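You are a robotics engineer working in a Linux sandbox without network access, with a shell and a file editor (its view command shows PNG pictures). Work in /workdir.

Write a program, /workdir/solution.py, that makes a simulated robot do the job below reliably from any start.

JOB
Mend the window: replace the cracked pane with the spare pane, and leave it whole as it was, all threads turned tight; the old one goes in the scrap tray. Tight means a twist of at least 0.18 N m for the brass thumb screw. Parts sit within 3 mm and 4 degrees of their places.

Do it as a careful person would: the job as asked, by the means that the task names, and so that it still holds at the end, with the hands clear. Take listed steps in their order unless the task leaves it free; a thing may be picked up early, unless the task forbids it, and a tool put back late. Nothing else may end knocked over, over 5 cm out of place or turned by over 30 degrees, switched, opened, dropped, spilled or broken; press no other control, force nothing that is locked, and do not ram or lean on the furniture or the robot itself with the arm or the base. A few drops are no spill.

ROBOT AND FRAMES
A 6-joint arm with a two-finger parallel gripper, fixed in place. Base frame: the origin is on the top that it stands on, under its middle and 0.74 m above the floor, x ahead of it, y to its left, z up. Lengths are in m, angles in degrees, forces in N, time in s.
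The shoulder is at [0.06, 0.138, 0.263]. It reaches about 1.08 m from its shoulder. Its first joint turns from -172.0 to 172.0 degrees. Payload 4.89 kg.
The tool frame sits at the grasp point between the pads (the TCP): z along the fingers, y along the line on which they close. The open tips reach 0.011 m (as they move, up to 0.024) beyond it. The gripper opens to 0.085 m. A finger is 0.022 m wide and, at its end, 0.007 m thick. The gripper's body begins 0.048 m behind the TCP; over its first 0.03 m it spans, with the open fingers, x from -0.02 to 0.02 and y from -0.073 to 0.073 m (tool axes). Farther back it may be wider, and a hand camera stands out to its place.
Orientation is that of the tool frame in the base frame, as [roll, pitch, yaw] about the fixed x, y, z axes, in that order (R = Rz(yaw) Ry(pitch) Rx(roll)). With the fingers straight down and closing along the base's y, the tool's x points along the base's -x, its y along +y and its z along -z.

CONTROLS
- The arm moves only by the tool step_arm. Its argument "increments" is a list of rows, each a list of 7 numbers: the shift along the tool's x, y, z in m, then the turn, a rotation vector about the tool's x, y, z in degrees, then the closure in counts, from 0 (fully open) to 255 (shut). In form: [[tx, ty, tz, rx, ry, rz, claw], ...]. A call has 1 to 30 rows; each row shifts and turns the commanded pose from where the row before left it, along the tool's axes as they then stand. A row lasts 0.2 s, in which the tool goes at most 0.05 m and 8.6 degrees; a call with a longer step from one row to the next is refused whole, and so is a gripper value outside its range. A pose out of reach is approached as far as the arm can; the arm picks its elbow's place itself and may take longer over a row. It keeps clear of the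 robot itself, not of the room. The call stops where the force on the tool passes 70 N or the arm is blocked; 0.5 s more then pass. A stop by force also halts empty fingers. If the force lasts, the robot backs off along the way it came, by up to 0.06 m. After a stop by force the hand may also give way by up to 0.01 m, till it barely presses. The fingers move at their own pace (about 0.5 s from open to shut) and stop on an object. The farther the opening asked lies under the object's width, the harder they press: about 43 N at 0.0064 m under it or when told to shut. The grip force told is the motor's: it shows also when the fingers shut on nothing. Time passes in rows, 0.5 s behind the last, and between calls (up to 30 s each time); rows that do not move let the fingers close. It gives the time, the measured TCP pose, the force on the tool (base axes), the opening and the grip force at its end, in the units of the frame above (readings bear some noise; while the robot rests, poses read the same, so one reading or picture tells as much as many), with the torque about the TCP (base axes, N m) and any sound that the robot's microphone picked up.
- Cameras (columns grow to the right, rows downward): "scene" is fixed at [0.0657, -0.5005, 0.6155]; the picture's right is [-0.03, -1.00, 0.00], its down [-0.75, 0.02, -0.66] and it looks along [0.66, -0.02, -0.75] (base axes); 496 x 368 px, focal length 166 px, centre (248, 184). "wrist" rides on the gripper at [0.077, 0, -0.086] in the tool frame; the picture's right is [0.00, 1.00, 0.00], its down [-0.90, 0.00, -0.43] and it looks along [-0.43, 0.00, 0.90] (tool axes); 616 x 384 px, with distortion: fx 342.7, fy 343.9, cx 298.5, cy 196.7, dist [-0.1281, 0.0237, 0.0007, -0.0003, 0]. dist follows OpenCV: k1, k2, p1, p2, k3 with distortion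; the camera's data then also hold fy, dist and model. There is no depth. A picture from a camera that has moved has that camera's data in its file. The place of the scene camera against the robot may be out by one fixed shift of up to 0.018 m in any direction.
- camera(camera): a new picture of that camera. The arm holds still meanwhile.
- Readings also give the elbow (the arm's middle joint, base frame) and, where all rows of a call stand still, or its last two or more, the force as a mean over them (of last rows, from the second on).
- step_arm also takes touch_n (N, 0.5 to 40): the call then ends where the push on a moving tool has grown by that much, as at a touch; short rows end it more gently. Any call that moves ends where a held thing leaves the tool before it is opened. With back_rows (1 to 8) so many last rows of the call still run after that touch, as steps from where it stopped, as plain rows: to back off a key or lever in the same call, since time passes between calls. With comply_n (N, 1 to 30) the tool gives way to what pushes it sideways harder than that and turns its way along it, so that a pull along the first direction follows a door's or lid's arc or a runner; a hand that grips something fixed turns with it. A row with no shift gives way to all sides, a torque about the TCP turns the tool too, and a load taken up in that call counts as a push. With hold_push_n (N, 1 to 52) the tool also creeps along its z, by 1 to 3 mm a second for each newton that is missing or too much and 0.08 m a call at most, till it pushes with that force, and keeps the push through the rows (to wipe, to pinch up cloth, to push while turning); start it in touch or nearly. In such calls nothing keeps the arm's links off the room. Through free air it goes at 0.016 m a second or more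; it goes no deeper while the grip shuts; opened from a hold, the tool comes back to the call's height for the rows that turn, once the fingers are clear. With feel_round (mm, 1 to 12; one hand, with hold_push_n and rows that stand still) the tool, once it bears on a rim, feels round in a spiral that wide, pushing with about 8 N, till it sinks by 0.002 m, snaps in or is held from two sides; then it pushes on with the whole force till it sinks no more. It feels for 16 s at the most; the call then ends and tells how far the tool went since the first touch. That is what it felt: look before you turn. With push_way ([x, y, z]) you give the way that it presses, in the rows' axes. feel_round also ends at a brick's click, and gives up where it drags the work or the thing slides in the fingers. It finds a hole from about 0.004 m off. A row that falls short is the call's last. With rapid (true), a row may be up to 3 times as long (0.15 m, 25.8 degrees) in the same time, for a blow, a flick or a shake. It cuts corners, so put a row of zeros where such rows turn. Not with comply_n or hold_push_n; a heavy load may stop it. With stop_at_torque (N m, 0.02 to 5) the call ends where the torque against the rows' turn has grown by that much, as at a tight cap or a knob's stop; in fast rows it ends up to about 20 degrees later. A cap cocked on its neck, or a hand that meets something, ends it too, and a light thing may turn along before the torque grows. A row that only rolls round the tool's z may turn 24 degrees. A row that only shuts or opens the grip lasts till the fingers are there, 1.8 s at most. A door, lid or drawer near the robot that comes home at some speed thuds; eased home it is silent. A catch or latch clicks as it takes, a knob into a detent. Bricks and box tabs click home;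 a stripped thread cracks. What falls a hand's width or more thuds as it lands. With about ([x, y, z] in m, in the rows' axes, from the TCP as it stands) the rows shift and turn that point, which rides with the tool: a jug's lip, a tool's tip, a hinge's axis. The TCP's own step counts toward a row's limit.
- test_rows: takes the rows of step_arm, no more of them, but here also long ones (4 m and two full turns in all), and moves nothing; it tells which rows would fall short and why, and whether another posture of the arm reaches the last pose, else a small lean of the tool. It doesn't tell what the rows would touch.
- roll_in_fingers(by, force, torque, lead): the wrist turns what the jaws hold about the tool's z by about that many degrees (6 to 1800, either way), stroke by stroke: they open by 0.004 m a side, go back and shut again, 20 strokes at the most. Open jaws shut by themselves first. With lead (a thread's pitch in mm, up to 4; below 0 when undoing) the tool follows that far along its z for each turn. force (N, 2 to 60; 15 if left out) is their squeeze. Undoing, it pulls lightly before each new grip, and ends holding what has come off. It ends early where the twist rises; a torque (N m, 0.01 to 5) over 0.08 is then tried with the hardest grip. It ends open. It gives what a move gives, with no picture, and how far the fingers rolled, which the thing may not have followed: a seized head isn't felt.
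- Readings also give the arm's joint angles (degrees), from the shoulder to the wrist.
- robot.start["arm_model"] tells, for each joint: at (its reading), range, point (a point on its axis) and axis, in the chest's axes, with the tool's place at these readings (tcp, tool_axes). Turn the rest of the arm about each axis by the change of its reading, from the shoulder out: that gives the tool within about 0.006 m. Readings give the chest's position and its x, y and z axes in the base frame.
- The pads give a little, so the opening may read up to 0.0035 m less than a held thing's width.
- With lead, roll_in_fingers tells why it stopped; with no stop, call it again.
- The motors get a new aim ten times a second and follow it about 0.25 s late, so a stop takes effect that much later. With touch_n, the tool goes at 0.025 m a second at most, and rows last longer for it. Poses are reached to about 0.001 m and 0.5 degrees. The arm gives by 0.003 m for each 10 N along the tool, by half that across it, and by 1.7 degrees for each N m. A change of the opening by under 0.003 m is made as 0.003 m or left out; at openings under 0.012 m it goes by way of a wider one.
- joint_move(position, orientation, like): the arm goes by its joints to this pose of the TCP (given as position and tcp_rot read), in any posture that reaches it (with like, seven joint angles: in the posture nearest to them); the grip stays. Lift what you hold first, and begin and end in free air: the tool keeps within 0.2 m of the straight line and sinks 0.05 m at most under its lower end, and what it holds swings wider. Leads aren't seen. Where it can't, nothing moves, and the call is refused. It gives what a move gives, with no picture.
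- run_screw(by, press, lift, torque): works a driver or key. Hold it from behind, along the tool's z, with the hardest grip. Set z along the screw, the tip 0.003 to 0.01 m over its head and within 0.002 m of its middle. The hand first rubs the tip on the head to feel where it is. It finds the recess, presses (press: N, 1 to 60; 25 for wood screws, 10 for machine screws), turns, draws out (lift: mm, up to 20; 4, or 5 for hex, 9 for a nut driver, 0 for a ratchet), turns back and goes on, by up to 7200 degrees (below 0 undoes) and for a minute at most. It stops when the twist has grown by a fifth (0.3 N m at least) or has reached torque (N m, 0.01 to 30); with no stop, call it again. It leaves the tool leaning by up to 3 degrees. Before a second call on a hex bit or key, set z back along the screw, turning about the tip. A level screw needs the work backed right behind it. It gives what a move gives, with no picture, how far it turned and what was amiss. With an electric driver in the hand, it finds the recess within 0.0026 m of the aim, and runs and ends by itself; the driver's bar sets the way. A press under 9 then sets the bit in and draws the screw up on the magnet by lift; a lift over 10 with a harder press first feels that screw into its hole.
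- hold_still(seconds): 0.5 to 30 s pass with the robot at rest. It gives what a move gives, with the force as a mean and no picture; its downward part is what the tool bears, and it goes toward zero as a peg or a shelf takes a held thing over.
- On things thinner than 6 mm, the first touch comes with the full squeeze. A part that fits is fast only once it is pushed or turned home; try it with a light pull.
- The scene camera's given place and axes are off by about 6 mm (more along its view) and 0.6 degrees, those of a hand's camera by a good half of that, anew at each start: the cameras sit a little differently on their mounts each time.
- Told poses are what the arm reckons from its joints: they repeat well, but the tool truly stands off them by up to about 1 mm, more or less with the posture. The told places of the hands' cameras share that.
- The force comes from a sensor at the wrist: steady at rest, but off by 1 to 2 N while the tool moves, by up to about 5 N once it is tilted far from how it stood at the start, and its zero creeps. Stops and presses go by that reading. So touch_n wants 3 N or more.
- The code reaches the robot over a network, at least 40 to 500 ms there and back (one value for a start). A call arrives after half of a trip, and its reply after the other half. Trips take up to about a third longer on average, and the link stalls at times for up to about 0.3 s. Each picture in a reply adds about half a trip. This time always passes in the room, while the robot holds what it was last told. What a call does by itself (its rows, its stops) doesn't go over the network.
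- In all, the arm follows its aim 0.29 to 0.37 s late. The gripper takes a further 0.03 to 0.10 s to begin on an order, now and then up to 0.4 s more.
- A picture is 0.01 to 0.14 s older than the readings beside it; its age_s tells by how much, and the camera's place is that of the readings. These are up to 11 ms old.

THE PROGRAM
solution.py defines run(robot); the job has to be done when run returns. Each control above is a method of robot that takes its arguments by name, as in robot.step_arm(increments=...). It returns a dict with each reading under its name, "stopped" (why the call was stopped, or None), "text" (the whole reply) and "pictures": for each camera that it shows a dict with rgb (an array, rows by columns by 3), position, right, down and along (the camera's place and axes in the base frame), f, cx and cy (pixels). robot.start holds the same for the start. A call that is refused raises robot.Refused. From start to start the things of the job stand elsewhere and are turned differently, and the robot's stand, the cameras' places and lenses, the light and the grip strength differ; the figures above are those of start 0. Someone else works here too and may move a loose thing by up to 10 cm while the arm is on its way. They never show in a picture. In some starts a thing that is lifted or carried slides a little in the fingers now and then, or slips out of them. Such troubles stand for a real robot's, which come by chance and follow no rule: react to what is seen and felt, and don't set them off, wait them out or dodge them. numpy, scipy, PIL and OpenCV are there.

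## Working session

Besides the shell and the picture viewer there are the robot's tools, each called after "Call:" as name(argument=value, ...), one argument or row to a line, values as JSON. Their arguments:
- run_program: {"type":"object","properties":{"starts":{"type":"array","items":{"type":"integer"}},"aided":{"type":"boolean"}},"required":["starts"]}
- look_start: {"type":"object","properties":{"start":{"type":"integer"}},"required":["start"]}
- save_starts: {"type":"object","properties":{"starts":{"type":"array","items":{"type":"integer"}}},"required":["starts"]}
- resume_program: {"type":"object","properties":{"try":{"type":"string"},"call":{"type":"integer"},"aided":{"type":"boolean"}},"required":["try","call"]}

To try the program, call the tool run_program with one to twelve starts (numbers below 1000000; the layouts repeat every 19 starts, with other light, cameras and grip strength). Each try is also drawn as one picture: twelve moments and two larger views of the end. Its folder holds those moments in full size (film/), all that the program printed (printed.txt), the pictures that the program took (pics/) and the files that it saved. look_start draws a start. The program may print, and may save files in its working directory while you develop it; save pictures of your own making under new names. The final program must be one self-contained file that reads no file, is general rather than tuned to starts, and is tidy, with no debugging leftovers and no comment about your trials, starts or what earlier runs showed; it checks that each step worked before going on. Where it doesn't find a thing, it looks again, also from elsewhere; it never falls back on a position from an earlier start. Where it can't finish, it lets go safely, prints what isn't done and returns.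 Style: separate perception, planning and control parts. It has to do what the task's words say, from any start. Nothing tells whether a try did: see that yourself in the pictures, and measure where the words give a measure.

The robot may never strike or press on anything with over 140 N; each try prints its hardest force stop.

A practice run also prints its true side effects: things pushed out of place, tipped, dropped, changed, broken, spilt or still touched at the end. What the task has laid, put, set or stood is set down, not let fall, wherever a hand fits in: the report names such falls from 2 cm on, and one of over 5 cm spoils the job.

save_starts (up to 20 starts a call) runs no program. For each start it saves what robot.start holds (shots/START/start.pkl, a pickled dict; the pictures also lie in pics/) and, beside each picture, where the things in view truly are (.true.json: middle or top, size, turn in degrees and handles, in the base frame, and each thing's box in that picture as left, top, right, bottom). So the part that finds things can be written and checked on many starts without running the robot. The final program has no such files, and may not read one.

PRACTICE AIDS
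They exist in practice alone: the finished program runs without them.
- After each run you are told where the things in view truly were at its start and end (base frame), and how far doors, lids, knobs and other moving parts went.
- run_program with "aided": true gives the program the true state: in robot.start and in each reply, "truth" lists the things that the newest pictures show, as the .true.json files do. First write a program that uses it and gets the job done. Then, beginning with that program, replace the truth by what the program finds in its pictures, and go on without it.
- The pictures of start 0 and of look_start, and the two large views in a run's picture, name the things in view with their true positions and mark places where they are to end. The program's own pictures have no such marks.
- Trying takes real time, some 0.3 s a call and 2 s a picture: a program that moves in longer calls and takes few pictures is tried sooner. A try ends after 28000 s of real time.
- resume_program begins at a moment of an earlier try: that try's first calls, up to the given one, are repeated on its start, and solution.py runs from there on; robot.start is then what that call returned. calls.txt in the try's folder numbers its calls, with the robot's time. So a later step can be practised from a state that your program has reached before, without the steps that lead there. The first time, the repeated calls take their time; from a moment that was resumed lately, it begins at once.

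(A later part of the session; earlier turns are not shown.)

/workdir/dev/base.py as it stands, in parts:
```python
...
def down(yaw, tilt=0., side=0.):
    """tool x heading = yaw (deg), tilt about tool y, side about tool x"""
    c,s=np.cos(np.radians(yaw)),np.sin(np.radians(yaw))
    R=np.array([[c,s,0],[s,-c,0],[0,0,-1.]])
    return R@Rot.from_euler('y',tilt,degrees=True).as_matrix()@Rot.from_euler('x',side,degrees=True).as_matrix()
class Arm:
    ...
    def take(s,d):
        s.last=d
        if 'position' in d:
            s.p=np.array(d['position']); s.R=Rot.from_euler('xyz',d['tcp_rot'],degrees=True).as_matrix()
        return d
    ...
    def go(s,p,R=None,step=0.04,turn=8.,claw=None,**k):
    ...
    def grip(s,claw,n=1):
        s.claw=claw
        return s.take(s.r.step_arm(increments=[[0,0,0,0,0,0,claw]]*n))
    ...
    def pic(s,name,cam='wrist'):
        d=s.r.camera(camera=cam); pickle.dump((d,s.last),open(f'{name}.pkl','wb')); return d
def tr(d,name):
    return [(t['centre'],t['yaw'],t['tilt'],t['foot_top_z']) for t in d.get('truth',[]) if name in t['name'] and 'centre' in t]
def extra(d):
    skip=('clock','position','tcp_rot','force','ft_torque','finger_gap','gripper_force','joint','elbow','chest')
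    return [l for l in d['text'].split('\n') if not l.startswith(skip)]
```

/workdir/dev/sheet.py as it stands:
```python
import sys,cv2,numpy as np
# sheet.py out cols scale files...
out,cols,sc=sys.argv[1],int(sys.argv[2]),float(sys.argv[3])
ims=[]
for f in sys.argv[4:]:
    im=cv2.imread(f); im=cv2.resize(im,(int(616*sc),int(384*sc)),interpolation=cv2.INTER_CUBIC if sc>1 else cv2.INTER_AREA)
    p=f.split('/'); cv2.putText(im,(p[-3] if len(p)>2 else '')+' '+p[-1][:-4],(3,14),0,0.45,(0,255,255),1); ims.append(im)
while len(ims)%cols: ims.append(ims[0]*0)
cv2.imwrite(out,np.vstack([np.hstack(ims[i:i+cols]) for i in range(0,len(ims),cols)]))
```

View /workdir/pics/s.png

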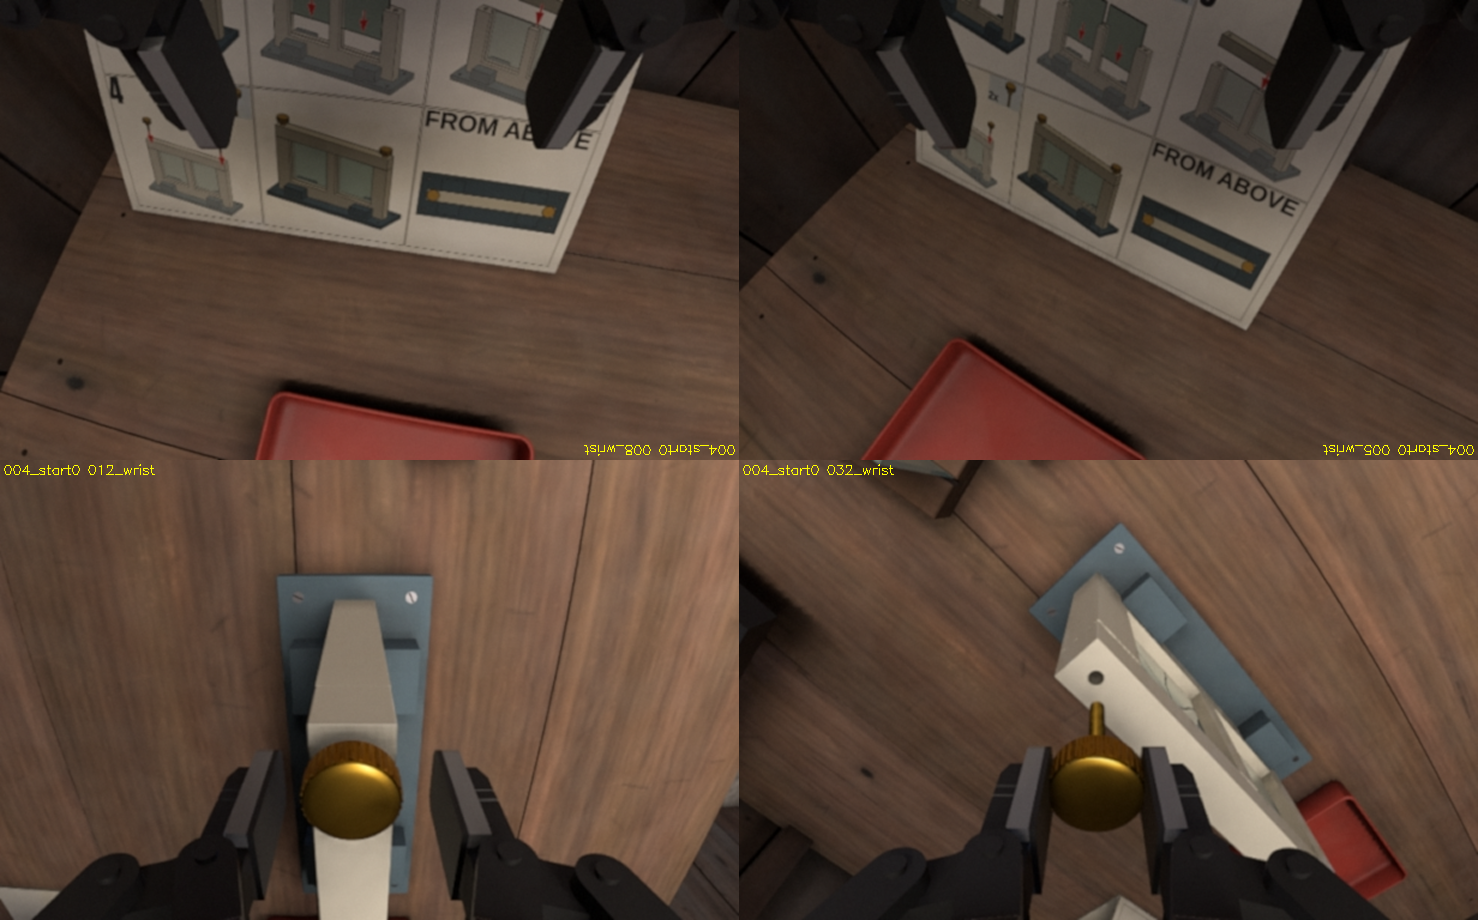

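```bash
cd /workdir; cat > dev/x3.py <<'E'
def sh(a,tag):
    d=a.last; rv=np.degrees(Rot.from_matrix(a.R@a.cR.T).as_rotvec())
    print(tag,'t',d['clock'],'p',d['position'],'err',np.round((a.p-a.cp)*1000,1),np.round(rv,1),'F',d.get('mean force',d['force']),'T',d['ft_torque'],'gap',d['finger_gap'],d['gripper_force'],d['joint angles'][-1],d['stopped'],[e for e in extra(d) if 'mean f' not in e])
def run(robot):
    a=Arm(robot)
    a.go([0.5,-0.25,0.38],down(180))
    a.go([0.34,-0.391,0.3],down(90))
    a.go([0.34,-0.391,0.221],down(90),step=0.02,claw=120); sh(a,'arr')
    a.grip(120,3); sh(a,'wait')
    a.grip(120,3); sh(a,'wait')
    for dx in (0.0003,0.0006,0.001,0.002,0.001,0):
        a.go([0.34+dx,-0.391,0.221]); sh(a,f'dx{dx}')
    a.grip(255,3); sh(a,'grip')
    for dx in (0.001,0.002,0,-0.001,0):
        a.go([0.34+dx,-0.391,0.221]); a.grip(255,3); sh(a,f'dx{dx}')
    for c in (185,180,176,172,168,160,140):
        a.grip(c,1); sh(a,f'claw{c}')
    def roll(deg,**k):
        n=int(np.ceil(abs(deg)/24))
        d=a.take(robot.step_arm(increments=[[0,0,0,0,0,deg/n,a.claw]]*n,**k)); a.cR=a.cR@Rot.from_euler('z',deg,degrees=True).as_matrix()
    for y in (-0.391,-0.649):
        a.go([a.cp[0],a.cp[1],0.27]); a.go([0.34,y,0.27]); a.go([0.34,y,0.221],step=0.015); 
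        roll(160-a.last['joint angles'][-1]); sh(a,'wound')
        for k in range(8):
            a.grip(180); 
            roll(-320); sh(a,f'stroke{k}')
            if k>=5:
                p=a.cp.copy()
                a.go(p+[0,0,0.003]); sh(a,'pull'); print(tr(a.pic('x'),'brass'))
                a.go(p)
            a.grip(140); a.go(a.cp+[0,0,0.0008]); 
            if k<7: roll(320)
        roll(160)
        print(tr(a.pic('x'),'brass'))
    a.go([a.cp[0],a.cp[1],0.28]); a.go([0.34,-0.52,0.28],down(90),claw=100); a.go([0.34,-0.52,0.19],step=0.015); sh(a,'at rail')
    a.grip(255,3); sh(a,'grip')
    for k in range(4):
        a.go(a.cp+[0,0,0.005],touch_n=12); a.grip(255,3); sh(a,'lift')
    a.go(a.cp+[0,0,0.03]); d=a.pic('x'); print(tr(d,'brass'),tr(d,'rail'))
E
cat dev/base.py dev/x3.py > solution.py
```

```text
(no output)
```

Call:
run_program(
  starts=[0],
  aided=true,
)

```text
start 0: the program ran to its end; ended at 299 s after 151 calls; force stops 0; side effects: rg head is still touched; picture: runs/005_start0/film.png
truly, at the start (base frame, m): glass pane middle [0.34, -0.58, 0.103], turned 90.0 degrees; spare pane middle [0.314, -0.188, 0.076], turned 100.0 degrees; sash head rail middle [0.34, -0.52, 0.177], turned 90.0 degrees; brass thumb screw middle [0.34, -0.649, 0.185], turned 90.0 degrees; brass thumb screw middle [0.34, -0.391, 0.185], turned 90.0 degrees; cracked pane middle [0.34, -0.46, 0.103], turned 90.0 degrees; tray top [0.32, -0.83, 0.004], turned 90.0 degrees
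truly, at the end (base frame, m): glass pane middle [0.339, -0.58, 0.103], turned 90.0 degrees; spare pane middle [0.314, -0.188, 0.076], turned 100.0 degrees; sash head rail middle [0.341, -0.52, 0.227], turned 90.0 degrees; brass thumb screw middle [0.341, -0.649, 0.234], turned -176.0 degrees; cracked pane middle [0.34, -0.46, 0.103], turned 90.0 degrees; tray top [0.32, -0.83, 0.004], turned 90.0 degrees; screw block middle [0.4, -0.23, 0.016], turned 90.0 degrees; scrap tray middle [0.32, -0.83, 0.018], turned 90.0 degrees; pane holder middle [0.313, -0.188, 0.02], turned 100.0 degrees
, 0.2247] err [-0.6 -1.1  0.5] [-0.2  0.3 -0.1] F [-4.5, -2.2, 1.6] T [-0.09, 0.03, -0.02] gap 0.028 16.4 -160.1 None []
stroke5 t 238.2 p [0.3393, -0.6502, 0.226] err [-0.7 -1.2  1. ] [-0.3  0.3 -0.1] F [-5.2, -5.2, 0.9] T [-0.12, -0.06, -0.02] gap 0.028 20.6 -160.1 None []
pull t 239.4 p [0.3393, -0.6502, 0.2261] err [-0.7 -1.2 -1.9] [-0.2  0.3 -0. ] F [-5.1, -7.3, -5.3] T [-0.16, -0.08, -0.02] gap 0.028 20.4 -160.1 None []
[([0.34, -0.649, 0.19], -153.0, 0, [0.161, 0.218]), ([0.34, -0.391, 0.19], 123.0, 0, [0.162, 0.219])]
stroke6 t 253.5 p [0.3397, -0.6493, 0.2257] err [-0.3 -0.3 -0.1] [-0.3  0.4  0.2] F [-4.2, -2.7, -0.3] T [-0.05, 0.17, 0.01] gap 0.028 20.8 -160.3 None []
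pull t 254.7 p [0.341, -0.6484, 0.2286] err [ 1.   0.6 -0.2] [-0.3  0.2  0.3] F [-0.3, -0.4, -0.9] T [0.01, 0.02, 0.0] gap 0.028 20.9 -160.3 None []
[([0.342, -0.648, 0.193], 167.0, 0, [0.164, 0.221]), ([0.34, -0.391, 0.19], 123.0, 0, [0.162, 0.219])]
stroke7 t 268.5 p [0.3398, -0.6493, 0.2264] err [-0.2 -0.3 -0.2] [-0.1  0.5  0.2] F [-4.5, -2.9, -0.3] T [-0.02, 0.17, 0.02] gap 0.028 16.4 -160.2 None []
pull t 269.7 p [0.3397, -0.6493, 0.228] err [-0.3 -0.3 -1.6] [-0.1  0.4  0.3] F [-2.6, -3.4, -1.7] T [0.03, 0.14, 0.02] gap 0.028 16.7 -160.4 None []
[([0.34, -0.649, 0.192], -175.0, 1, [0.163, 0.221]), ([0.34, -0.391, 0.19], 134.0, 0, [0.162, 0.219])]
[([0.34, -0.649, 0.19], -178.0, 0, [0.162, 0.219]), ([0.34, -0.391, 0.19], 134.0, 0, [0.162, 0.219])]
at rail t 283.5 p [0.3414, -0.5192, 0.1893] err [ 1.4  0.8 -0.7] [ 0.  -0.1  0.2] F [0.3, -0.5, 0.1] T [0.06, 0.07, 0.02] gap 0.052 0.0 15.1 None []
grip t 285.5 p [0.34, -0.5199, 0.1895] err [ 0.   0.1 -0.5] [-0.2  0.3  0.1] F [-2.23, -0.04, 0.66] T [-0.04, 0.08, 0.01] gap 0.028 42.9 15.2 None []
lift t 288.4 p [0.3404, -0.52, 0.1934] err [ 0.4  0.  -1.6] [ 0.   0.3 -0. ] F [-2.16, -0.25, -1.82] T [0.05, 0.16, -0.1] gap 0.028 42.5 15.4 None []
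lift t 291.2 p [0.341, -0.5199, 0.1985] err [ 1.   0.1 -1.5] [-0.1  0.2  0.1] F [0.08, -0.53, -3.03] T [0.05, 0.02, -0.01] gap 0.028 43.1 15.2 None []
lift t 294.1 p [0.341, -0.52, 0.2034] err [ 1.   0.  -1.6] [-0.1  0.2  0.1] F [0.23, -0.34, -3.29] T [0.05, 0.06, 0.0] gap 0.028 42.5 15.2 None []
lift t 297.0 p [0.341, -0.5199, 0.2086] err [ 1.   0.1 -1.4] [-0.1  0.2  0.1] F [0.3, -0.22, -3.11] T [0.01, 0.07, 0.0] gap 0.028 42.9 15.2 None []
[([0.341, -0.649, 0.234], -176.0, 0, [0.206, 0.263]), ([0.34, -0.391, 0.235], 135.0, 0, [0.206, 0.263])] [([0.341, -0.52, 0.227], 90.0, 0, [0.212, 0.242])]
```

```bash
cd /workdir; cat runs/005_start0/printed.txt
```

```text
arr t 8.5 p [0.3407, -0.391, 0.2204] err [ 0.7  0.  -0.6] [ 0.   0.1 -0.1] F [0.4, 0.1, 0.8] T [-0.02, 0.09, 0.01] gap 0.0452 0.0 19.7 None []
wait t 10.1 p [0.3407, -0.3909, 0.2206] err [ 0.7  0.1 -0.4] [ 0.   0.1 -0.1] F [0.29, -0.1, 0.86] T [-0.01, 0.09, 0.01] gap 0.0452 0.0 19.7 None []
wait t 11.8 p [0.3407, -0.3909, 0.2206] err [ 0.7  0.1 -0.4] [ 0.   0.1 -0.1] F [0.3, -0.12, 0.84] T [0.02, 0.04, 0.01] gap 0.0452 0.0 19.7 None []
dx0.0003 t 13.1 p [0.3407, -0.3909, 0.2206] err [ 0.4  0.1 -0.4] [ 0.   0.1 -0.1] F [0.4, -0.1, 0.9] T [0.02, 0.08, 0.01] gap 0.0452 0.0 19.7 None []
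dx0.0006 t 14.3 p [0.3419, -0.391, 0.2207] err [ 1.3  0.  -0.3] [ 0.   0.1 -0.1] F [0.2, -0.2, 0.7] T [0.0, 0.05, 0.01] gap 0.0452 0.0 19.8 None []
dx0.001 t 15.6 p [0.3419, -0.391, 0.2207] err [ 0.9  0.  -0.3] [ 0.   0.1 -0.1] F [0.1, 0.0, 0.6] T [-0.02, 0.04, 0.01] gap 0.0452 0.1 19.8 None []
dx0.002 t 16.8 p [0.3431, -0.391, 0.2206] err [ 1.1  0.  -0.4] [ 0.   0.1 -0.1] F [0.2, -0.1, 0.8] T [0.0, 0.05, 0.0] gap 0.0452 0.2 19.9 None []
dx0.001 t 18.0 p [0.3418, -0.3908, 0.2207] err [ 0.8  0.2 -0.3] [ 0.   0.1 -0.1] F [0.6, -0.1, 0.6] T [0.01, 0.09, 0.0] gap 0.0452 0.0 19.8 None []
dx0 t 19.3 p [0.3411, -0.3908, 0.2206] err [ 1.1  0.2 -0.4] [ 0.   0.1 -0.1] F [0.4, 0.1, 0.2] T [0.0, 0.07, 0.0] gap 0.0452 0.0 19.7 None []
grip t 21.1 p [0.3396, -0.3907, 0.221] err [-0.4  0.3  0. ] [ 0.   0.3 -0.1] F [-2.26, 0.3, 0.56] T [-0.2, 0.22, 0.06] gap 0.0284 42.8 19.7 None []
dx0.001 t 24.0 p [0.3396, -0.3907, 0.221] err [-1.4  0.3  0. ] [ 0.   0.4 -0.2] F [-6.22, 0.56, 0.68] T [0.13, -0.15, -0.02] gap 0.0284 42.8 19.7 None []
dx0.002 t 26.9 p [0.3397, -0.3907, 0.2209] err [-2.3  0.3 -0.1] [ 0.1  0.6 -0.2] F [-9.58, 0.64, 0.99] T [-0.06, -0.15, 0.01] gap 0.0284 42.9 19.9 None []
dx0 t 29.8 p [0.3396, -0.3907, 0.2209] err [-0.4  0.3 -0.1] [ 0.   0.4 -0.1] F [-2.69, 0.11, 0.42] T [-0.16, 0.19, 0.1] gap 0.0284 41.9 19.7 None []
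dx-0.001 t 32.7 p [0.3395, -0.3907, 0.2208] err [ 0.5  0.3 -0.2] [ 0.   0.1 -0.1] F [0.62, -0.03, 0.47] T [0.15, 0.31, -0.05] gap 0.0284 42.0 19.6 None []
dx0 t 35.6 p [0.3396, -0.3907, 0.2208] err [-0.4  0.3 -0.2] [ 0.   0.2 -0.1] F [-3.07, 0.27, 0.63] T [0.15, 0.08, -0.07] gap 0.0284 42.8 19.6 None []
claw185 t 37.3 p [0.3395, -0.3907, 0.2207] err [-0.5  0.3 -0.3] [ 0.   0.2 -0.1] F [0.33, 0.05, 0.3] T [-0.05, -0.17, -0.01] gap 0.0284 23.4 19.6 None []
claw180 t 38.5 p [0.3395, -0.3907, 0.2207] err [-0.5  0.3 -0.3] [ 0.   0.2 -0.1] F [0.7, 0.02, 0.27] T [-0.06, -0.04, 0.06] gap 0.0284 23.2 19.6 None []
claw176 t 40.5 p [0.3395, -0.3907, 0.2207] err [-0.5  0.3 -0.3] [ 0.   0.2 -0.1] F [0.68, 0.01, 0.12] T [-0.07, -0.12, 0.02] gap 0.0284 19.5 19.6 None []
claw172 t 42.3 p [0.3395, -0.3907, 0.2206] err [-0.5  0.3 -0.4] [ 0.   0.2 -0.1] F [0.66, -0.04, -0.02] T [0.01, 0.09, 0.0] gap 0.0284 0.3 19.6 None []
claw168 t 43.6 p [0.3395, -0.3907, 0.2206] err [-0.5  0.3 -0.4] [ 0.   0.2 -0.1] F [0.72, -0.11, -0.12] T [0.02, 0.1, 0.01] gap 0.0284 0.7 19.6 None []
claw160 t 45.4 p [0.3395, -0.3907, 0.2206] err [-0.5  0.3 -0.4] [ 0.   0.2 -0.1] F [0.66, -0.04, -0.08] T [0.01, 0.1, 0.0] gap 0.032 0.1 19.6 None []
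claw140 t 46.8 p [0.3395, -0.3907, 0.2205] err [-0.5  0.3 -0.5] [ 0.   0.2 -0.1] F [0.66, -0.04, -0.06] T [0.01, 0.09, 0.0] gap 0.038 0.1 19.6 None []
wound t 53.5 p [0.3409, -0.3908, 0.2203] err [ 0.9  0.2 -0.7] [0.  0.1 0. ] F [0.3, -0.2, 0.3] T [0.03, 0.05, 0.02] gap 0.038 0.0 159.9 None []
stroke0 t 59.0 p [0.3397, -0.3918, 0.2211] err [-0.3 -0.8  0.1] [-0.1  0.2 -0.3] F [-5.9, -1.9, 2.3] T [-0.08, 0.05, -0.02] gap 0.028 16.1 -159.9 None []
stroke1 t 71.6 p [0.3396, -0.3916, 0.2225] err [-0.4 -0.6  0.7] [-0.2  0.3 -0.5] F [-6.5, -2.3, 2.1] T [-0.08, 0.02, -0.03] gap 0.0276 16.3 -159.7 None []
stroke2 t 84.0 p [0.3396, -0.3912, 0.2229] err [-0.4 -0.2  0.3] [ 0.   0.2 -0.2] F [-3.2, 0.7, 2.8] T [0.07, 0.05, -0.03] gap 0.028 16.3 -160.0 None []
stroke3 t 96.5 p [0.3396, -0.3917, 0.2237] err [-0.4 -0.7  0.3] [-0.1  0.3 -0.1] F [-4.0, -2.9, 2.3] T [0.0, 0.07, -0.02] gap 0.028 16.6 -160.1 None []
stroke4 t 109.2 p [0.3397, -0.3913, 0.2243] err [-0.3 -0.3  0.1] [-0.2  0.3 -0.3] F [-3.0, -2.3, 2.2] T [-0.11, 0.02, -0.03] gap 0.0284 16.5 -159.9 None []
stroke5 t 121.6 p [0.3396, -0.3914, 0.2251] err [-0.4 -0.4  0.1] [-0.1  0.3 -0.2] F [-2.7, -2.3, 2.1] T [-0.1, 0.04, -0.02] gap 0.028 16.6 -159.9 None []
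pull t 122.8 p [0.3396, -0.3914, 0.2252] err [-0.4 -0.4 -2.8] [-0.1  0.3 -0.2] F [-2.3, -4.2, -5.2] T [-0.12, 0.03, -0.02] gap 0.028 16.2 -160.0 None []
[([0.34, -0.649, 0.185], 90.0, 0, [0.156, 0.213]), ([0.34, -0.391, 0.19], -152.0, 0, [0.161, 0.218])]
stroke6 t 137.3 p [0.3399, -0.3911, 0.2255] err [-0.1 -0.1 -0.3] [-0.1  0.1  0.5] F [-3.6, -2.6, 0.2] T [0.0, 0.11, 0.0] gap 0.0276 20.9 -160.7 None []
pull t 138.5 p [0.3404, -0.3906, 0.2278] err [ 0.4  0.4 -1. ] [-0.2  0.3  0.1] F [-1.8, -1.2, -1.0] T [-0.05, 0.16, 0.01] gap 0.0276 21.0 -160.1 None []
[([0.34, -0.649, 0.185], 90.0, 0, [0.156, 0.213]), ([0.341, -0.39, 0.192], 168.0, 0, [0.164, 0.221])]
stroke7 t 152.9 p [0.3401, -0.3916, 0.2265] err [ 0.1 -0.6 -0.1] [0.  0.3 0.3] F [-2.7, -3.1, -0.1] T [-0.01, 0.18, 0.01] gap 0.028 17.2 -160.4 None []
pull t 154.2 p [0.3407, -0.3912, 0.2288] err [ 0.7 -0.2 -0.8] [0.1 0.2 0.2] F [-1.2, -2.3, -1.4] T [0.02, 0.13, 0.01] gap 0.028 16.3 -160.4 None []
[([0.34, -0.649, 0.185], 90.0, 0, [0.156, 0.213]), ([0.341, -0.39, 0.192], 127.0, 1, [0.164, 0.221])]
[([0.34, -0.649, 0.185], 90.0, 0, [0.156, 0.213]), ([0.34, -0.391, 0.19], 123.0, 0, [0.162, 0.219])]
wound t 170.5 p [0.3415, -0.6488, 0.2204] err [ 1.5  0.2 -0.6] [0.2 0.1 0.1] F [0.3, -0.1, 0.1] T [0.0, 0.06, 0.01] gap 0.038 0.0 159.8 None []
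stroke0 t 176.0 p [0.3394, -0.6496, 0.2214] err [-0.6 -0.6  0.4] [-0.2  0.2  0.1] F [-4.8, -2.4, 1.7] T [-0.12, 0.2, -0.03] gap 0.0276 16.9 -160.3 None []
stroke1 t 188.3 p [0.3394, -0.6499, 0.2223] err [-0.6 -0.9  0.5] [-0.1  0.2 -0.1] F [-3.9, -2.1, 1.9] T [-0.05, 0.24, -0.02] gap 0.028 16.5 -160.1 None []
stroke2 t 200.7 p [0.3394, -0.65, 0.2235] err [-0.6 -1.   0.9] [-0.1  0.2 -0. ] F [-4.6, -2.2, 1.8] T [-0.09, 0.16, -0.02] gap 0.0284 17.1 -160.2 None []
stroke3 t 213.3 p [0.3394, -0.6498, 0.2244] err [-0.6 -0.8  1. ] [-0.2  0.2 -0.2] F [-4.5, -2.6, 2.1] T [0.06, 0.05, -0.02] gap 0.0284 16.7 -160.0 None []
stroke4 t 225.7 p [0.3394, -0.6501, 0.2247] err [-0.6 -1.1  0.5] [-0.2  0.3 -0.1] F [-4.5, -2.2, 1.6] T [-0.09, 0.03, -0.02] gap 0.028 16.4 -160.1 None []
stroke5 t 238.2 p [0.3393, -0.6502, 0.226] err [-0.7 -1.2  1. ] [-0.3  0.3 -0.1] F [-5.2, -5.2, 0.9] T [-0.12, -0.06, -0.02] gap 0.028 20.6 -160.1 None []
pull t 239.4 p [0.3393, -0.6502, 0.2261] err [-0.7 -1.2 -1.9] [-0.2  0.3 -0. ] F [-5.1, -7.3, -5.3] T [-0.16, -0.08, -0.02] gap 0.028 20.4 -160.1 None []
[([0.34, -0.649, 0.19], -153.0, 0, [0.161, 0.218]), ([0.34, -0.391, 0.19], 123.0, 0, [0.162, 0.219])]
stroke6 t 253.5 p [0.3397, -0.6493, 0.2257] err [-0.3 -0.3 -0.1] [-0.3  0.4  0.2] F [-4.2, -2.7, -0.3] T [-0.05, 0.17, 0.01] gap 0.028 20.8 -160.3 None []
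pull t 254.7 p [0.341, -0.6484, 0.2286] err [ 1.   0.6 -0.2] [-0.3  0.2  0.3] F [-0.3, -0.4, -0.9] T [0.01, 0.02, 0.0] gap 0.028 20.9 -160.3 None []
[([0.342, -0.648, 0.193], 167.0, 0, [0.164, 0.221]), ([0.34, -0.391, 0.19], 123.0, 0, [0.162, 0.219])]
stroke7 t 268.5 p [0.3398, -0.6493, 0.2264] err [-0.2 -0.3 -0.2] [-0.1  0.5  0.2] F [-4.5, -2.9, -0.3] T [-0.02, 0.17, 0.02] gap 0.028 16.4 -160.2 None []
pull t 269.7 p [0.3397, -0.6493, 0.228] err [-0.3 -0.3 -1.6] [-0.1  0.4  0.3] F [-2.6, -3.4, -1.7] T [0.03, 0.14, 0.02] gap 0.028 16.7 -160.4 None []
[([0.34, -0.649, 0.192], -175.0, 1, [0.163, 0.221]), ([0.34, -0.391, 0.19], 134.0, 0, [0.162, 0.219])]
[([0.34, -0.649, 0.19], -178.0, 0, [0.162, 0.219]), ([0.34, -0.391, 0.19], 134.0, 0, [0.162, 0.219])]
at rail t 283.5 p [0.3414, -0.5192, 0.1893] err [ 1.4  0.8 -0.7] [ 0.  -0.1  0.2] F [0.3, -0.5, 0.1] T [0.06, 0.07, 0.02] gap 0.052 0.0 15.1 None []
grip t 285.5 p [0.34, -0.5199, 0.1895] err [ 0.   0.1 -0.5] [-0.2  0.3  0.1] F [-2.23, -0.04, 0.66] T [-0.04, 0.08, 0.01] gap 0.028 42.9 15.2 None []
lift t 288.4 p [0.3404, -0.52, 0.1934] err [ 0.4  0.  -1.6] [ 0.   0.3 -0. ] F [-2.16, -0.25, -1.82] T [0.05, 0.16, -0.1] gap 0.028 42.5 15.4 None []
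lift t 291.2 p [0.341, -0.5199, 0.1985] err [ 1.   0.1 -1.5] [-0.1  0.2  0.1] F [0.08, -0.53, -3.03] T [0.05, 0.02, -0.01] gap 0.028 43.1 15.2 None []
lift t 294.1 p [0.341, -0.52, 0.2034] err [ 1.   0.  -1.6] [-0.1  0.2  0.1] F [0.23, -0.34, -3.29] T [0.05, 0.06, 0.0] gap 0.028 42.5 15.2 None []
lift t 297.0 p [0.341, -0.5199, 0.2086] err [ 1.   0.1 -1.4] [-0.1  0.2  0.1] F [0.3, -0.22, -3.11] T [0.01, 0.07, 0.0] gap 0.028 42.9 15.2 None []
[([0.341, -0.649, 0.234], -176.0, 0, [0.206, 0.263]), ([0.34, -0.391, 0.235], 135.0, 0, [0.206, 0.263])] [([0.341, -0.52, 0.227], 90.0, 0, [0.212, 0.242])]
```

```bash
cd /workdir; cat >> dev/base.py <<'E'
def sh(a,tag):
    d=a.last; rv=np.degrees(Rot.from_matrix(a.R@a.cR.T).as_rotvec())
    print(tag,'t',d['clock'],'p',d['position'],'err',np.round((a.p-a.cp)*1000,1),np.round(rv,1),'F',d.get('mean force',d['force']),'T',d['ft_torque'],'gap',d['finger_gap'],d['gripper_force'],d['joint angles'][-1],d['stopped'],[e for e in extra(d) if 'mean f' not in e and 'stopped' not in e])
E
cat > dev/x4.py <<'E'
def run(robot):
    a=Arm(robot); a.cp=np.array([0.34,-0.52,0.24]); a.cR=down(90); a.claw=255
    a.go([0.47,-0.52,0.24]); a.go([0.47,-0.52,0.045]); sh(a,'low')
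    a.go([0.47,-0.52,0.02],touch_n=5,step=0.002); sh(a,'down'); d=a.pic('x'); print(tr(d,'brass'),tr(d,'rail'))
    a.grip(100,2); sh(a,'open')
    a.go([0.47,-0.52,0.26]); d=a.pic('r0'); print(tr(d,'brass'),tr(d,'rail'),tr(d,'pane'))
    a.go([0.34,-0.52,0.26],claw=0); a.pic('r1')
    a.go([0.34,-0.42,0.19]); a.pic('r2')
    a.go([0.34,-0.54,0.19]); a.pic('r3')
    a.go([0.37,-0.46,0.20],down(180)); a.pic('r4')
    a.go([0.34,-0.46,0.20],down(90),claw=190); 
    a.go([0.34,-0.46,0.165],step=0.01); sh(a,'atpane'); a.pic('r5')
    a.grip(255,3); sh(a,'grip'); a.pic('r6')
    a.go(a.cp+[0,0,0.02],step=0.01); sh(a,'lift')
    for dx,dy in ((0.003,0),(-0.003,0),(0,0.003),(0,-0.003),(0,0)):
        a.go([0.34+dx,-0.46+dy,0.185]); sh(a,f'wig {dx} {dy}')
    a.go(a.cp+[0,0,0.115],step=0.015); sh(a,'lift'); d=a.pic('r7');print(tr(d,'pane'))
E
cat dev/base.py dev/x4.py > solution.py
```

```text
(no output)
```

Call:
resume_program(
  try="005_start0",
  call=151,
  aided=true,
)

```text
start 0: the program ran to its end; ended at 342 s after 28 calls; force stops 0; side effects: rg cracked is still touched; picture: runs/006_start0/film.png
truly, at the start (base frame, m): glass pane middle [0.34, -0.58, 0.103], turned 90.0 degrees; spare pane middle [0.314, -0.188, 0.076], turned 100.0 degrees; sash head rail middle [0.34, -0.52, 0.177], turned 90.0 degrees; brass thumb screw middle [0.34, -0.649, 0.185], turned 90.0 degrees; brass thumb screw middle [0.34, -0.391, 0.185], turned 90.0 degrees; cracked pane middle [0.34, -0.46, 0.103], turned 90.0 degrees; tray top [0.32, -0.83, 0.004], turned 90.0 degrees
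truly, at the end (base frame, m): glass pane middle [0.339, -0.58, 0.103], turned 90.0 degrees; spare pane middle [0.314, -0.188, 0.076], turned 100.0 degrees; sash head rail middle [0.471, -0.521, 0.015], turned 90.0 degrees; brass thumb screw middle [0.471, -0.649, 0.029], turned -176.0 degrees; brass thumb screw middle [0.47, -0.391, 0.029], turned 135.0 degrees; cracked pane middle [0.34, -0.461, 0.238], turned 90.0 degrees; tray top [0.32, -0.83, 0.004], turned 90.0 degrees; screw block middle [0.4, -0.23, 0.016], turned 90.0 degrees; pane holder middle [0.313, -0.188, 0.02], turned 100.0 degrees
g as the tool got
down t 306.1 p [0.4708, -0.5201, 0.0275] err [0. 0. 0.] [0. 0. 0.] F [-0.2, 0.4, 1.3] T [-0.01, 0.01, 0.04] gap 0.028 42.8 26.6 stopped in row 12: the force on the tool changed by as much as was asked; the commanded pose now lies on the row's line, as far along as the tool got []
[([0.471, -0.649, 0.029], -176.0, 0, [0.0, 0.057]), ([0.47, -0.391, 0.029], 135.0, 0, [0.0, 0.057])] [([0.471, -0.521, 0.015], 90.0, 0, [0.0, 0.03])]
open t 308.4 p [0.471, -0.5188, 0.0276] err [0.2 1.3 0.1] [0. 0. 0.] F [0.23, -0.38, 0.27] T [0.04, 0.08, 0.0] gap 0.052 0.1 26.7 None []
[([0.471, -0.649, 0.029], -176.0, 0, [0.0, 0.057]), ([0.47, -0.391, 0.029], 135.0, 0, [0.0, 0.057])] [([0.471, -0.521, 0.015], 90.0, 0, [0.0, 0.03])] [([0.339, -0.58, 0.103], 90.0, 0, [0.039, 0.168]), ([0.314, -0.188, 0.076], 100.0, 1, [0.012, 0.141]), ([0.34, -0.46, 0.103], 90.0, 0, [0.039, 0.168]), ([0.313, -0.188, 0.02], 100.0, 0, [0.0, 0.04])]
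atpane t 327.9 p [0.3401, -0.4588, 0.1646] err [ 0.1  1.2 -0.4] [ 0.3 -0.1 -0. ] F [0.6, -0.3, 0.4] T [0.03, 0.1, 0.02] gap 0.022 0.1 16.9 None []
grip t 330.3 p [0.3398, -0.4588, 0.1649] err [-0.2  1.2 -0.1] [ 0.3  0.  -0. ] F [-0.63, -0.1, 0.58] T [-0.03, 0.12, 0.0] gap 0.004 39.3 16.9 None []
lift t 332.4 p [0.3401, -0.4591, 0.184] err [ 0.1  0.9 -1. ] [ 0.2 -0.1 -0. ] F [0.3, -0.3, -1.8] T [0.04, 0.09, 0.0] gap 0.004 39.1 16.9 None []
wig 0.003 0 t 333.6 p [0.3403, -0.4593, 0.1839] err [-2.7  0.7 -1.1] [0.3 0.4 0. ] F [-8.1, 0.5, -0.1] T [0.05, 0.23, 0.0] gap 0.004 39.5 17.1 None []
wig -0.003 0 t 334.8 p [0.3388, -0.4592, 0.1844] err [ 1.8  0.8 -0.6] [ 0.2 -0.5 -0. ] F [6.2, -0.4, -1.5] T [0.02, -0.01, 0.0] gap 0.004 39.5 16.6 None []
wig 0 0.003 t 336.1 p [0.3392, -0.4579, 0.1845] err [-0.8 -0.9 -0.5] [-0.1 -0.   0.1] F [-1.1, -5.4, -2.0] T [-0.09, 0.17, 0.1] gap 0.004 39.5 16.8 None []
wig 0 -0.003 t 337.3 p [0.3398, -0.4598, 0.1837] err [-0.2  3.2 -1.3] [ 0.5  0.  -0. ] F [-1.1, 6.8, 0.1] T [0.04, 0.13, -0.03] gap 0.004 39.4 16.9 None []
wig 0 0 t 338.6 p [0.3397, -0.4597, 0.1841] err [-0.3  0.3 -0.9] [ 0.3 -0.  -0. ] F [0.3, -0.1, -1.6] T [0.05, 0.12, -0.01] gap 0.004 39.9 16.9 None []
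lift t 341.2 p [0.3398, -0.4595, 0.2995] err [-0.2  0.5 -0.5] [ 0.3 -0.1 -0. ] F [0.5, -0.3, -2.3] T [0.02, 0.1, -0.01] gap 0.004 39.2 16.8 None []
[([0.339, -0.58, 0.103], 90.0, 0, [0.039, 0.168]), ([0.314, -0.188, 0.076], 100.0, 1, [0.012, 0.141]), ([0.34, -0.461, 0.238], 90.0, 0, [0.173, 0.302]), ([0.313, -0.188, 0.02], 100.0, 0, [0.0, 0.04])]
```

```bash
cd /workdir; d=$(ls -d runs/* | tail -1); head -7 $d/printed.txt; f=($d/pics/*_wrist.png); python3 dev/sheet.py pics/s.png 2 1.2 ${f[@]: -8:8}
```

```text
low t 302.8 p [0.471, -0.5197, 0.0443] err [ 1.   0.3 -0.7] [-0.1  0.1  0.1] F [0.5, -0.1, -2.0] T [0.01, 0.11, 0.02] gap 0.028 42.9 26.6 None []
STOP stopped in row 12: the force on the tool changed by as much as was asked; the commanded pose now lies on the row's line, as far along as the tool got
down t 306.1 p [0.4708, -0.5201, 0.0275] err [0. 0. 0.] [0. 0. 0.] F [-0.2, 0.4, 1.3] T [-0.01, 0.01, 0.04] gap 0.028 42.8 26.6 stopped in row 12: the force on the tool changed by as much as was asked; the commanded pose now lies on the row's line, as far along as the tool got []
[([0.471, -0.649, 0.029], -176.0, 0, [0.0, 0.057]), ([0.47, -0.391, 0.029], 135.0, 0, [0.0, 0.057])] [([0.471, -0.521, 0.015], 90.0, 0, [0.0, 0.03])]
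open t 308.4 p [0.471, -0.5188, 0.0276] err [0.2 1.3 0.1] [0. 0. 0.] F [0.23, -0.38, 0.27] T [0.04, 0.08, 0.0] gap 0.052 0.1 26.7 None []
[([0.471, -0.649, 0.029], -176.0, 0, [0.0, 0.057]), ([0.47, -0.391, 0.029], 135.0, 0, [0.0, 0.057])] [([0.471, -0.521, 0.015], 90.0, 0, [0.0, 0.03])] [([0.339, -0.58, 0.103], 90.0, 0, [0.039, 0.168]), ([0.314, -0.188, 0.076], 100.0, 1, [0.012, 0.141]), ([0.34, -0.46, 0.103], 90.0, 0, [0.039, 0.168]), ([0.313, -0.188, 0.02], 100.0, 0, [0.0, 0.04])]
atpane t 327.9 p [0.3401, -0.4588, 0.1646] err [ 0.1  1.2 -0.4] [ 0.3 -0.1 -0. ] F [0.6, -0.3, 0.4] T [0.03, 0.1, 0.02] gap 0.022 0.1 16.9 None []
```

View /workdir/pics/s.png

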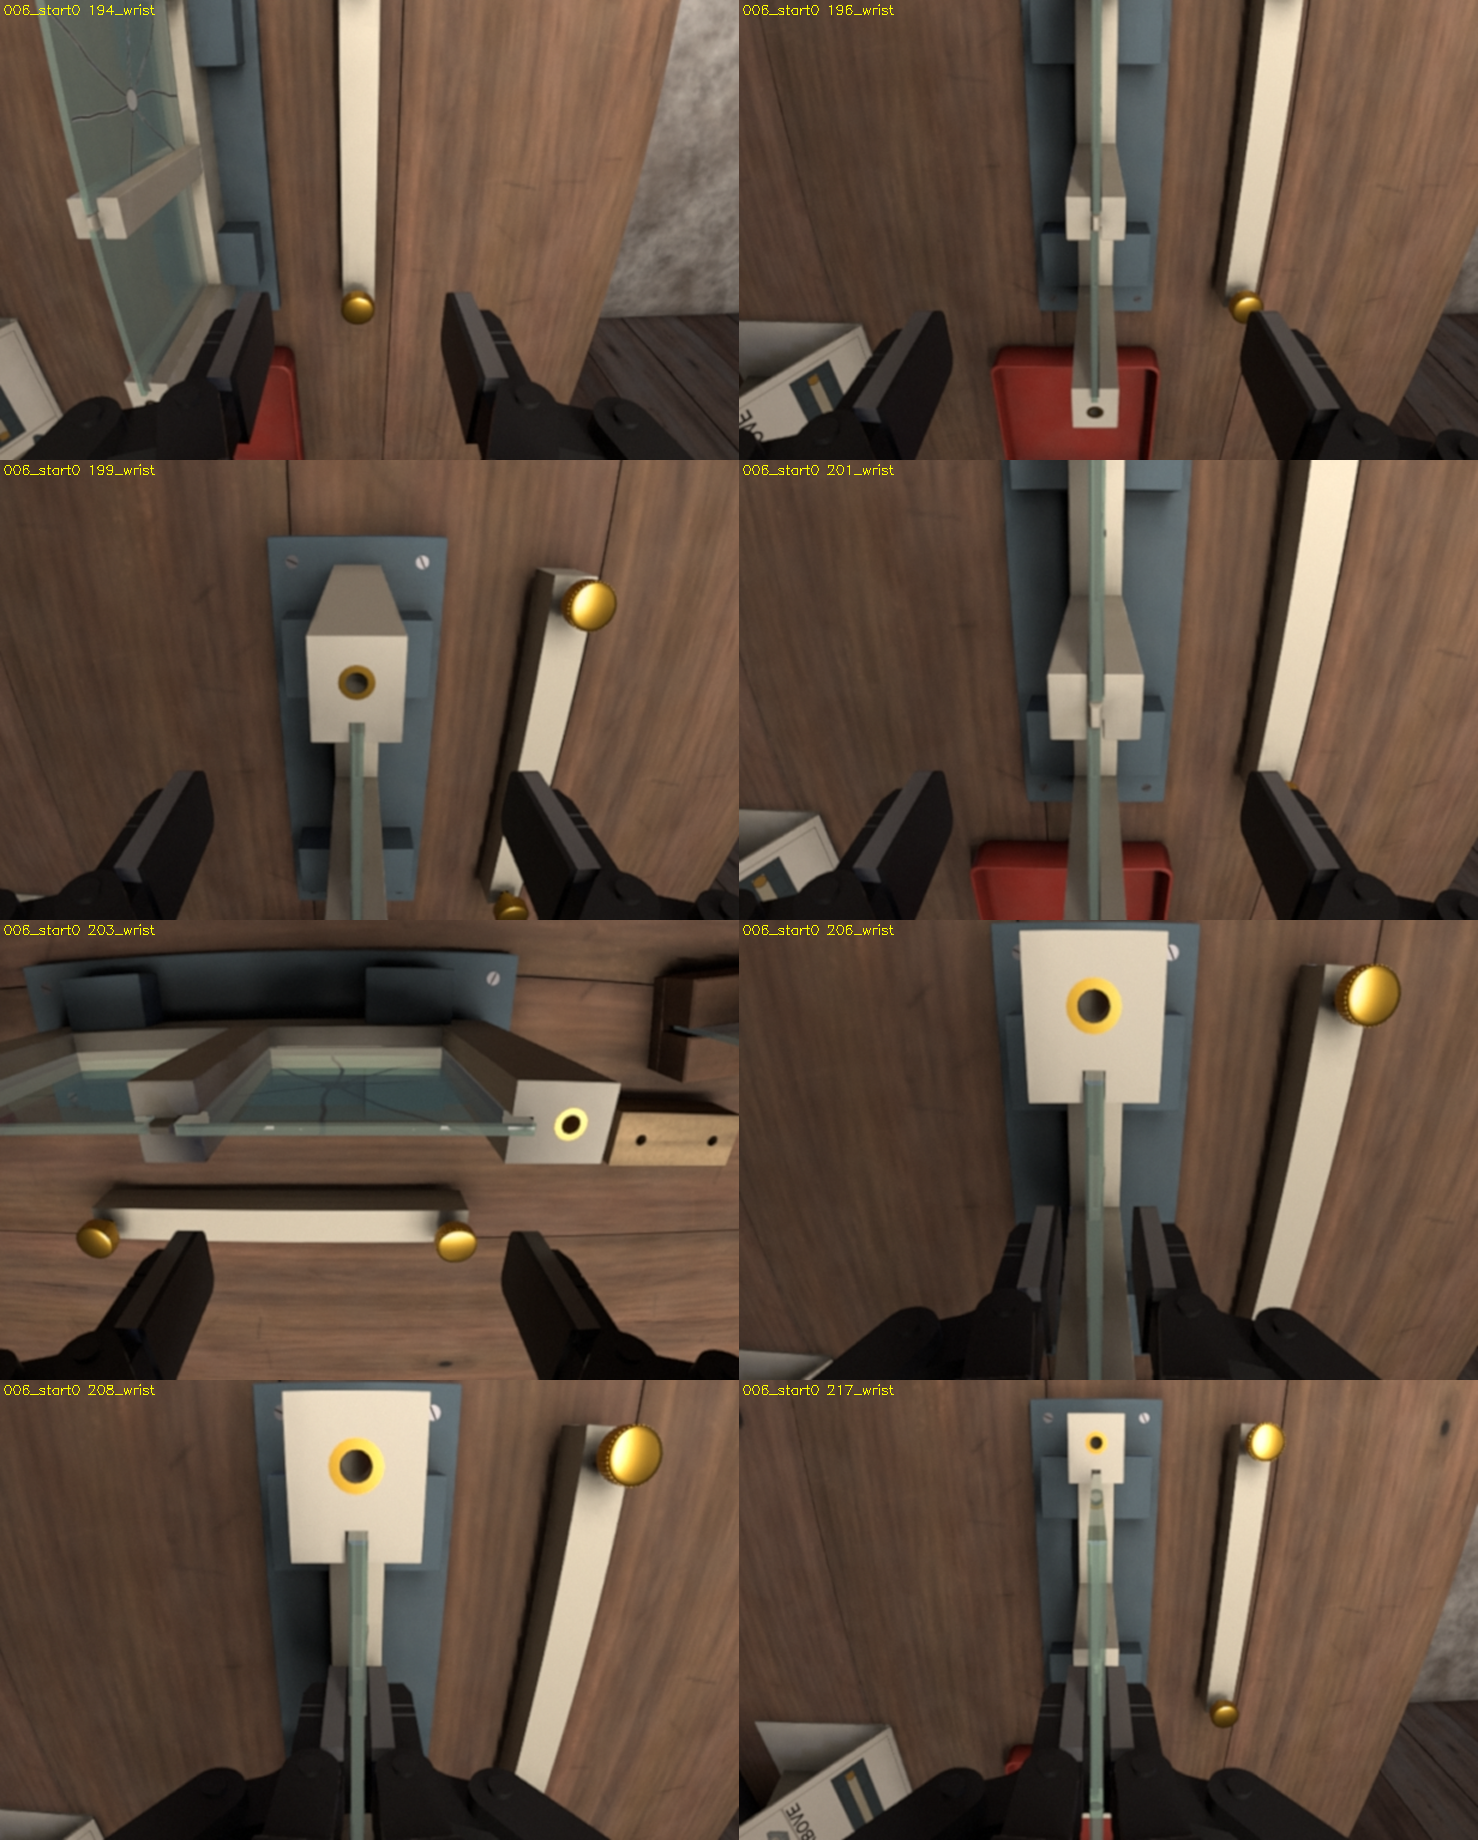

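```bash
cd /workdir; tail -2 runs/006_start0/calls.txt; cat > dev/x5.py <<'E'
def tip(g): return 0.024-0.013*(g/0.085)**2.5
def claw(g): return int(np.clip(round(255*(1-g/0.085)),0,255))
def run(robot):
    a=Arm(robot); a.cp=np.array([0.34,-0.46,0.30]); a.cR=down(90); a.claw=255
    th=30
    R=down(180,0,th); print(R)
    foot=np.array([0.32,-0.83-0.097+0.012,0.004]); back=np.array([0,1,0.]); up=np.array([0,0,1.])
    a.go([0.33,-0.76,0.30],down(135,0,10)); sh(a,'mid')
    a.go(foot-R[:,2]*0.126+[0,0,0.12],R); sh(a,'over')
    a.go(foot-R[:,2]*0.126+[0,0,0.012],R); sh(a,'over'); print(tr(a.last,'cracked'))
    a.go(a.cp-[0,0,0.02],step=0.002,touch_n=3); sh(a,'touch'); print(tr(a.last,'cracked'));  print(tr(a.pic('x'),'cracked'))
    for al,r,g in ((55,0.105,0.02),(45,0.107,0.04),(35,0.111,0.06),(25,0.115,0.07),(15,0.119,0.07),(8,0.121,0.07),(3.5,0.123,0.07),(3.2,0.127,0.07),(3,0.131,0.07),(3,0.137,0.07)):
        P=foot+r*(np.cos(np.radians(al))*back+np.sin(np.radians(al))*up)
        a.go(P-R[:,1]*g/2-R[:,2]*tip(g),claw=claw(g),step=0.008); sh(a,f'al{al}'); print(tr(a.pic('x'),'cracked'))
    a.go(a.cp+[0,0,0.12]); a.pic('x')
    a.go([0.36,-0.7,0.27],down(180)); a.go([0.45,-0.4,0.3],down(90))
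    for d in (0.0002,0.0004,0.0006,0.0008,0.0004,0):
        a.go([0.45+d,-0.4+d,a.cp[2]-0.003]); sh(a,f'fine{d}')
    a.go([0.40,-0.35,0.35],down(0,-45)); sh(a,'lookup'); a.pic('x')
    a.go([0.38,-0.35,0.40],down(0,-85)); sh(a,'lookup'); a.pic('x')
E
cat dev/base.py dev/x5.py > solution.py
```

```text
178 341.2 s step_arm
179 341.6 s camera
```

Call:
resume_program(
  try="006_start0",
  call=179,
  aided=true,
)

```text
start 0: the program ran to its end; ended at 396 s after 39 calls; force stops 0; side effects: none; picture: runs/007_start0/film.png
truly, at the start (base frame, m): glass pane middle [0.34, -0.58, 0.103], turned 90.0 degrees; spare pane middle [0.314, -0.188, 0.076], turned 100.0 degrees; sash head rail middle [0.34, -0.52, 0.177], turned 90.0 degrees; brass thumb screw middle [0.34, -0.649, 0.185], turned 90.0 degrees; brass thumb screw middle [0.34, -0.391, 0.185], turned 90.0 degrees; cracked pane middle [0.34, -0.46, 0.103], turned 90.0 degrees; tray top [0.32, -0.83, 0.004], turned 90.0 degrees
truly, at the end (base frame, m): glass pane middle [0.339, -0.58, 0.103], turned 90.0 degrees; spare pane middle [0.314, -0.188, 0.076], turned 100.0 degrees; sash head rail middle [0.471, -0.521, 0.015], turned 90.0 degrees; brass thumb screw middle [0.471, -0.649, 0.029], turned -176.0 degrees; brass thumb screw middle [0.47, -0.391, 0.029], turned 135.0 degrees; cracked pane middle [0.322, -0.862, 0.006], turned -180.0 degrees; tray top [0.32, -0.83, 0.004], turned 90.0 degrees; screw block middle [0.4, -0.23, 0.016], turned 90.0 degrees; pane holder middle [0.313, -0.188, 0.02], turned 100.0 degrees
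2, 0.03] gap 0.0704 0.6 -81.6 None []
[([0.322, -0.868, 0.032], -180.0, 66, [0.004, 0.06])]
al15 t 362.9 p [0.3204, -0.8221, 0.0661] err [ 0.4  0.3 -0.1] [ 0.6 -0.   0.4] F [0.2, -0.8, -1.1] T [0.02, 0.03, 0.02] gap 0.07 0.0 -81.4 None []
[([0.322, -0.862, 0.006], -180.0, 90, [0.004, 0.008])]
al8 t 364.9 p [0.3193, -0.8178, 0.0529] err [-0.7 -0.3  0.7] [ 0.6 -0.   0.4] F [-0.3, -0.6, -0.9] T [0.0, -0.03, 0.05] gap 0.07 0.1 -81.4 None []
[([0.322, -0.862, 0.006], -180.0, 90, [0.004, 0.008])]
al3.5 t 367.0 p [0.3195, -0.8144, 0.0432] err [-0.5  0.1  0.3] [ 0.6 -0.   0.4] F [-0.2, -0.4, -1.2] T [-0.05, -0.02, 0.04] gap 0.07 0.1 -81.4 None []
[([0.322, -0.862, 0.006], -180.0, 90, [0.004, 0.008])]
al3.2 t 368.8 p [0.3195, -0.8103, 0.043] err [-0.5  0.2  0.6] [ 0.6 -0.   0.4] F [0.1, -1.1, -1.5] T [0.01, 0.03, 0.01] gap 0.07 0.0 -81.3 None []
[([0.322, -0.862, 0.006], -180.0, 90, [0.004, 0.008])]
al3 t 370.6 p [0.3195, -0.8063, 0.0427] err [-0.5  0.2  0.5] [ 0.6 -0.   0.4] F [0.1, -0.8, -1.0] T [0.03, 0.01, 0.02] gap 0.07 0.1 -81.3 None []
[([0.322, -0.862, 0.006], -180.0, 90, [0.004, 0.008])]
al3 t 372.5 p [0.3196, -0.8004, 0.0434] err [-0.4  0.1  0.9] [ 0.6 -0.   0.4] F [0.2, -0.9, -1.3] T [0.01, 0.04, -0.01] gap 0.07 0.1 -81.2 None []
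[([0.322, -0.862, 0.006], -180.0, 90, [0.004, 0.008])]
fine0.0002 t 382.2 p [0.448, -0.4014, 0.3006] err [-2.2 -1.6  3.6] [ 0.5 -0.1  0.4] F [0.4, -0.5, 0.2] T [0.06, 0.08, 0.02] gap 0.07 0.1 29.6 None []
fine0.0004 t 383.5 p [0.448, -0.4017, 0.2976] err [-2.4 -2.1  3.6] [ 0.5 -0.1  0.4] F [0.6, -0.4, 0.4] T [0.04, 0.11, 0.01] gap 0.07 0.0 29.6 None []
fine0.0006 t 384.7 p [0.4481, -0.4005, 0.2946] err [-2.5 -1.1  3.6] [ 0.5 -0.1  0.4] F [0.5, -0.3, 0.0] T [0.04, 0.1, 0.03] gap 0.07 0.1 29.6 None []
fine0.0008 t 385.9 p [0.4479, -0.4006, 0.2916] err [-2.9 -1.4  3.6] [ 0.5 -0.1  0.4] F [0.5, -0.4, 0.3] T [0.03, 0.09, 0.0] gap 0.07 0.2 29.6 None []
fine0.0004 t 387.1 p [0.4481, -0.4005, 0.2892] err [-2.3 -0.9  4.2] [ 0.5 -0.1  0.4] F [0.5, -0.3, 0.2] T [0.04, 0.09, 0.0] gap 0.07 0.0 29.6 None []
fine0 t 388.4 p [0.448, -0.4016, 0.2862] err [-2.  -1.6  4.2] [ 0.5 -0.1  0.4] F [0.3, -0.2, 0.3] T [0.03, 0.05, 0.01] gap 0.07 0.2 29.6 None []
lookup t 392.1 p [0.3977, -0.3519, 0.3546] err [-2.3 -1.9  4.6] [ 0.4 -0.1  0.4] F [0.2, -0.9, -1.8] T [0.02, 0.2, -0.05] gap 0.07 0.2 142.0 None []
lookup t 394.8 p [0.3771, -0.353, 0.404] err [-2.9 -3.   4. ] [ 0.4 -0.3  0.4] F [0.2, -0.9, -3.7] T [-0.07, 0.55, -0.03] gap 0.07 0.1 174.4 None []
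```

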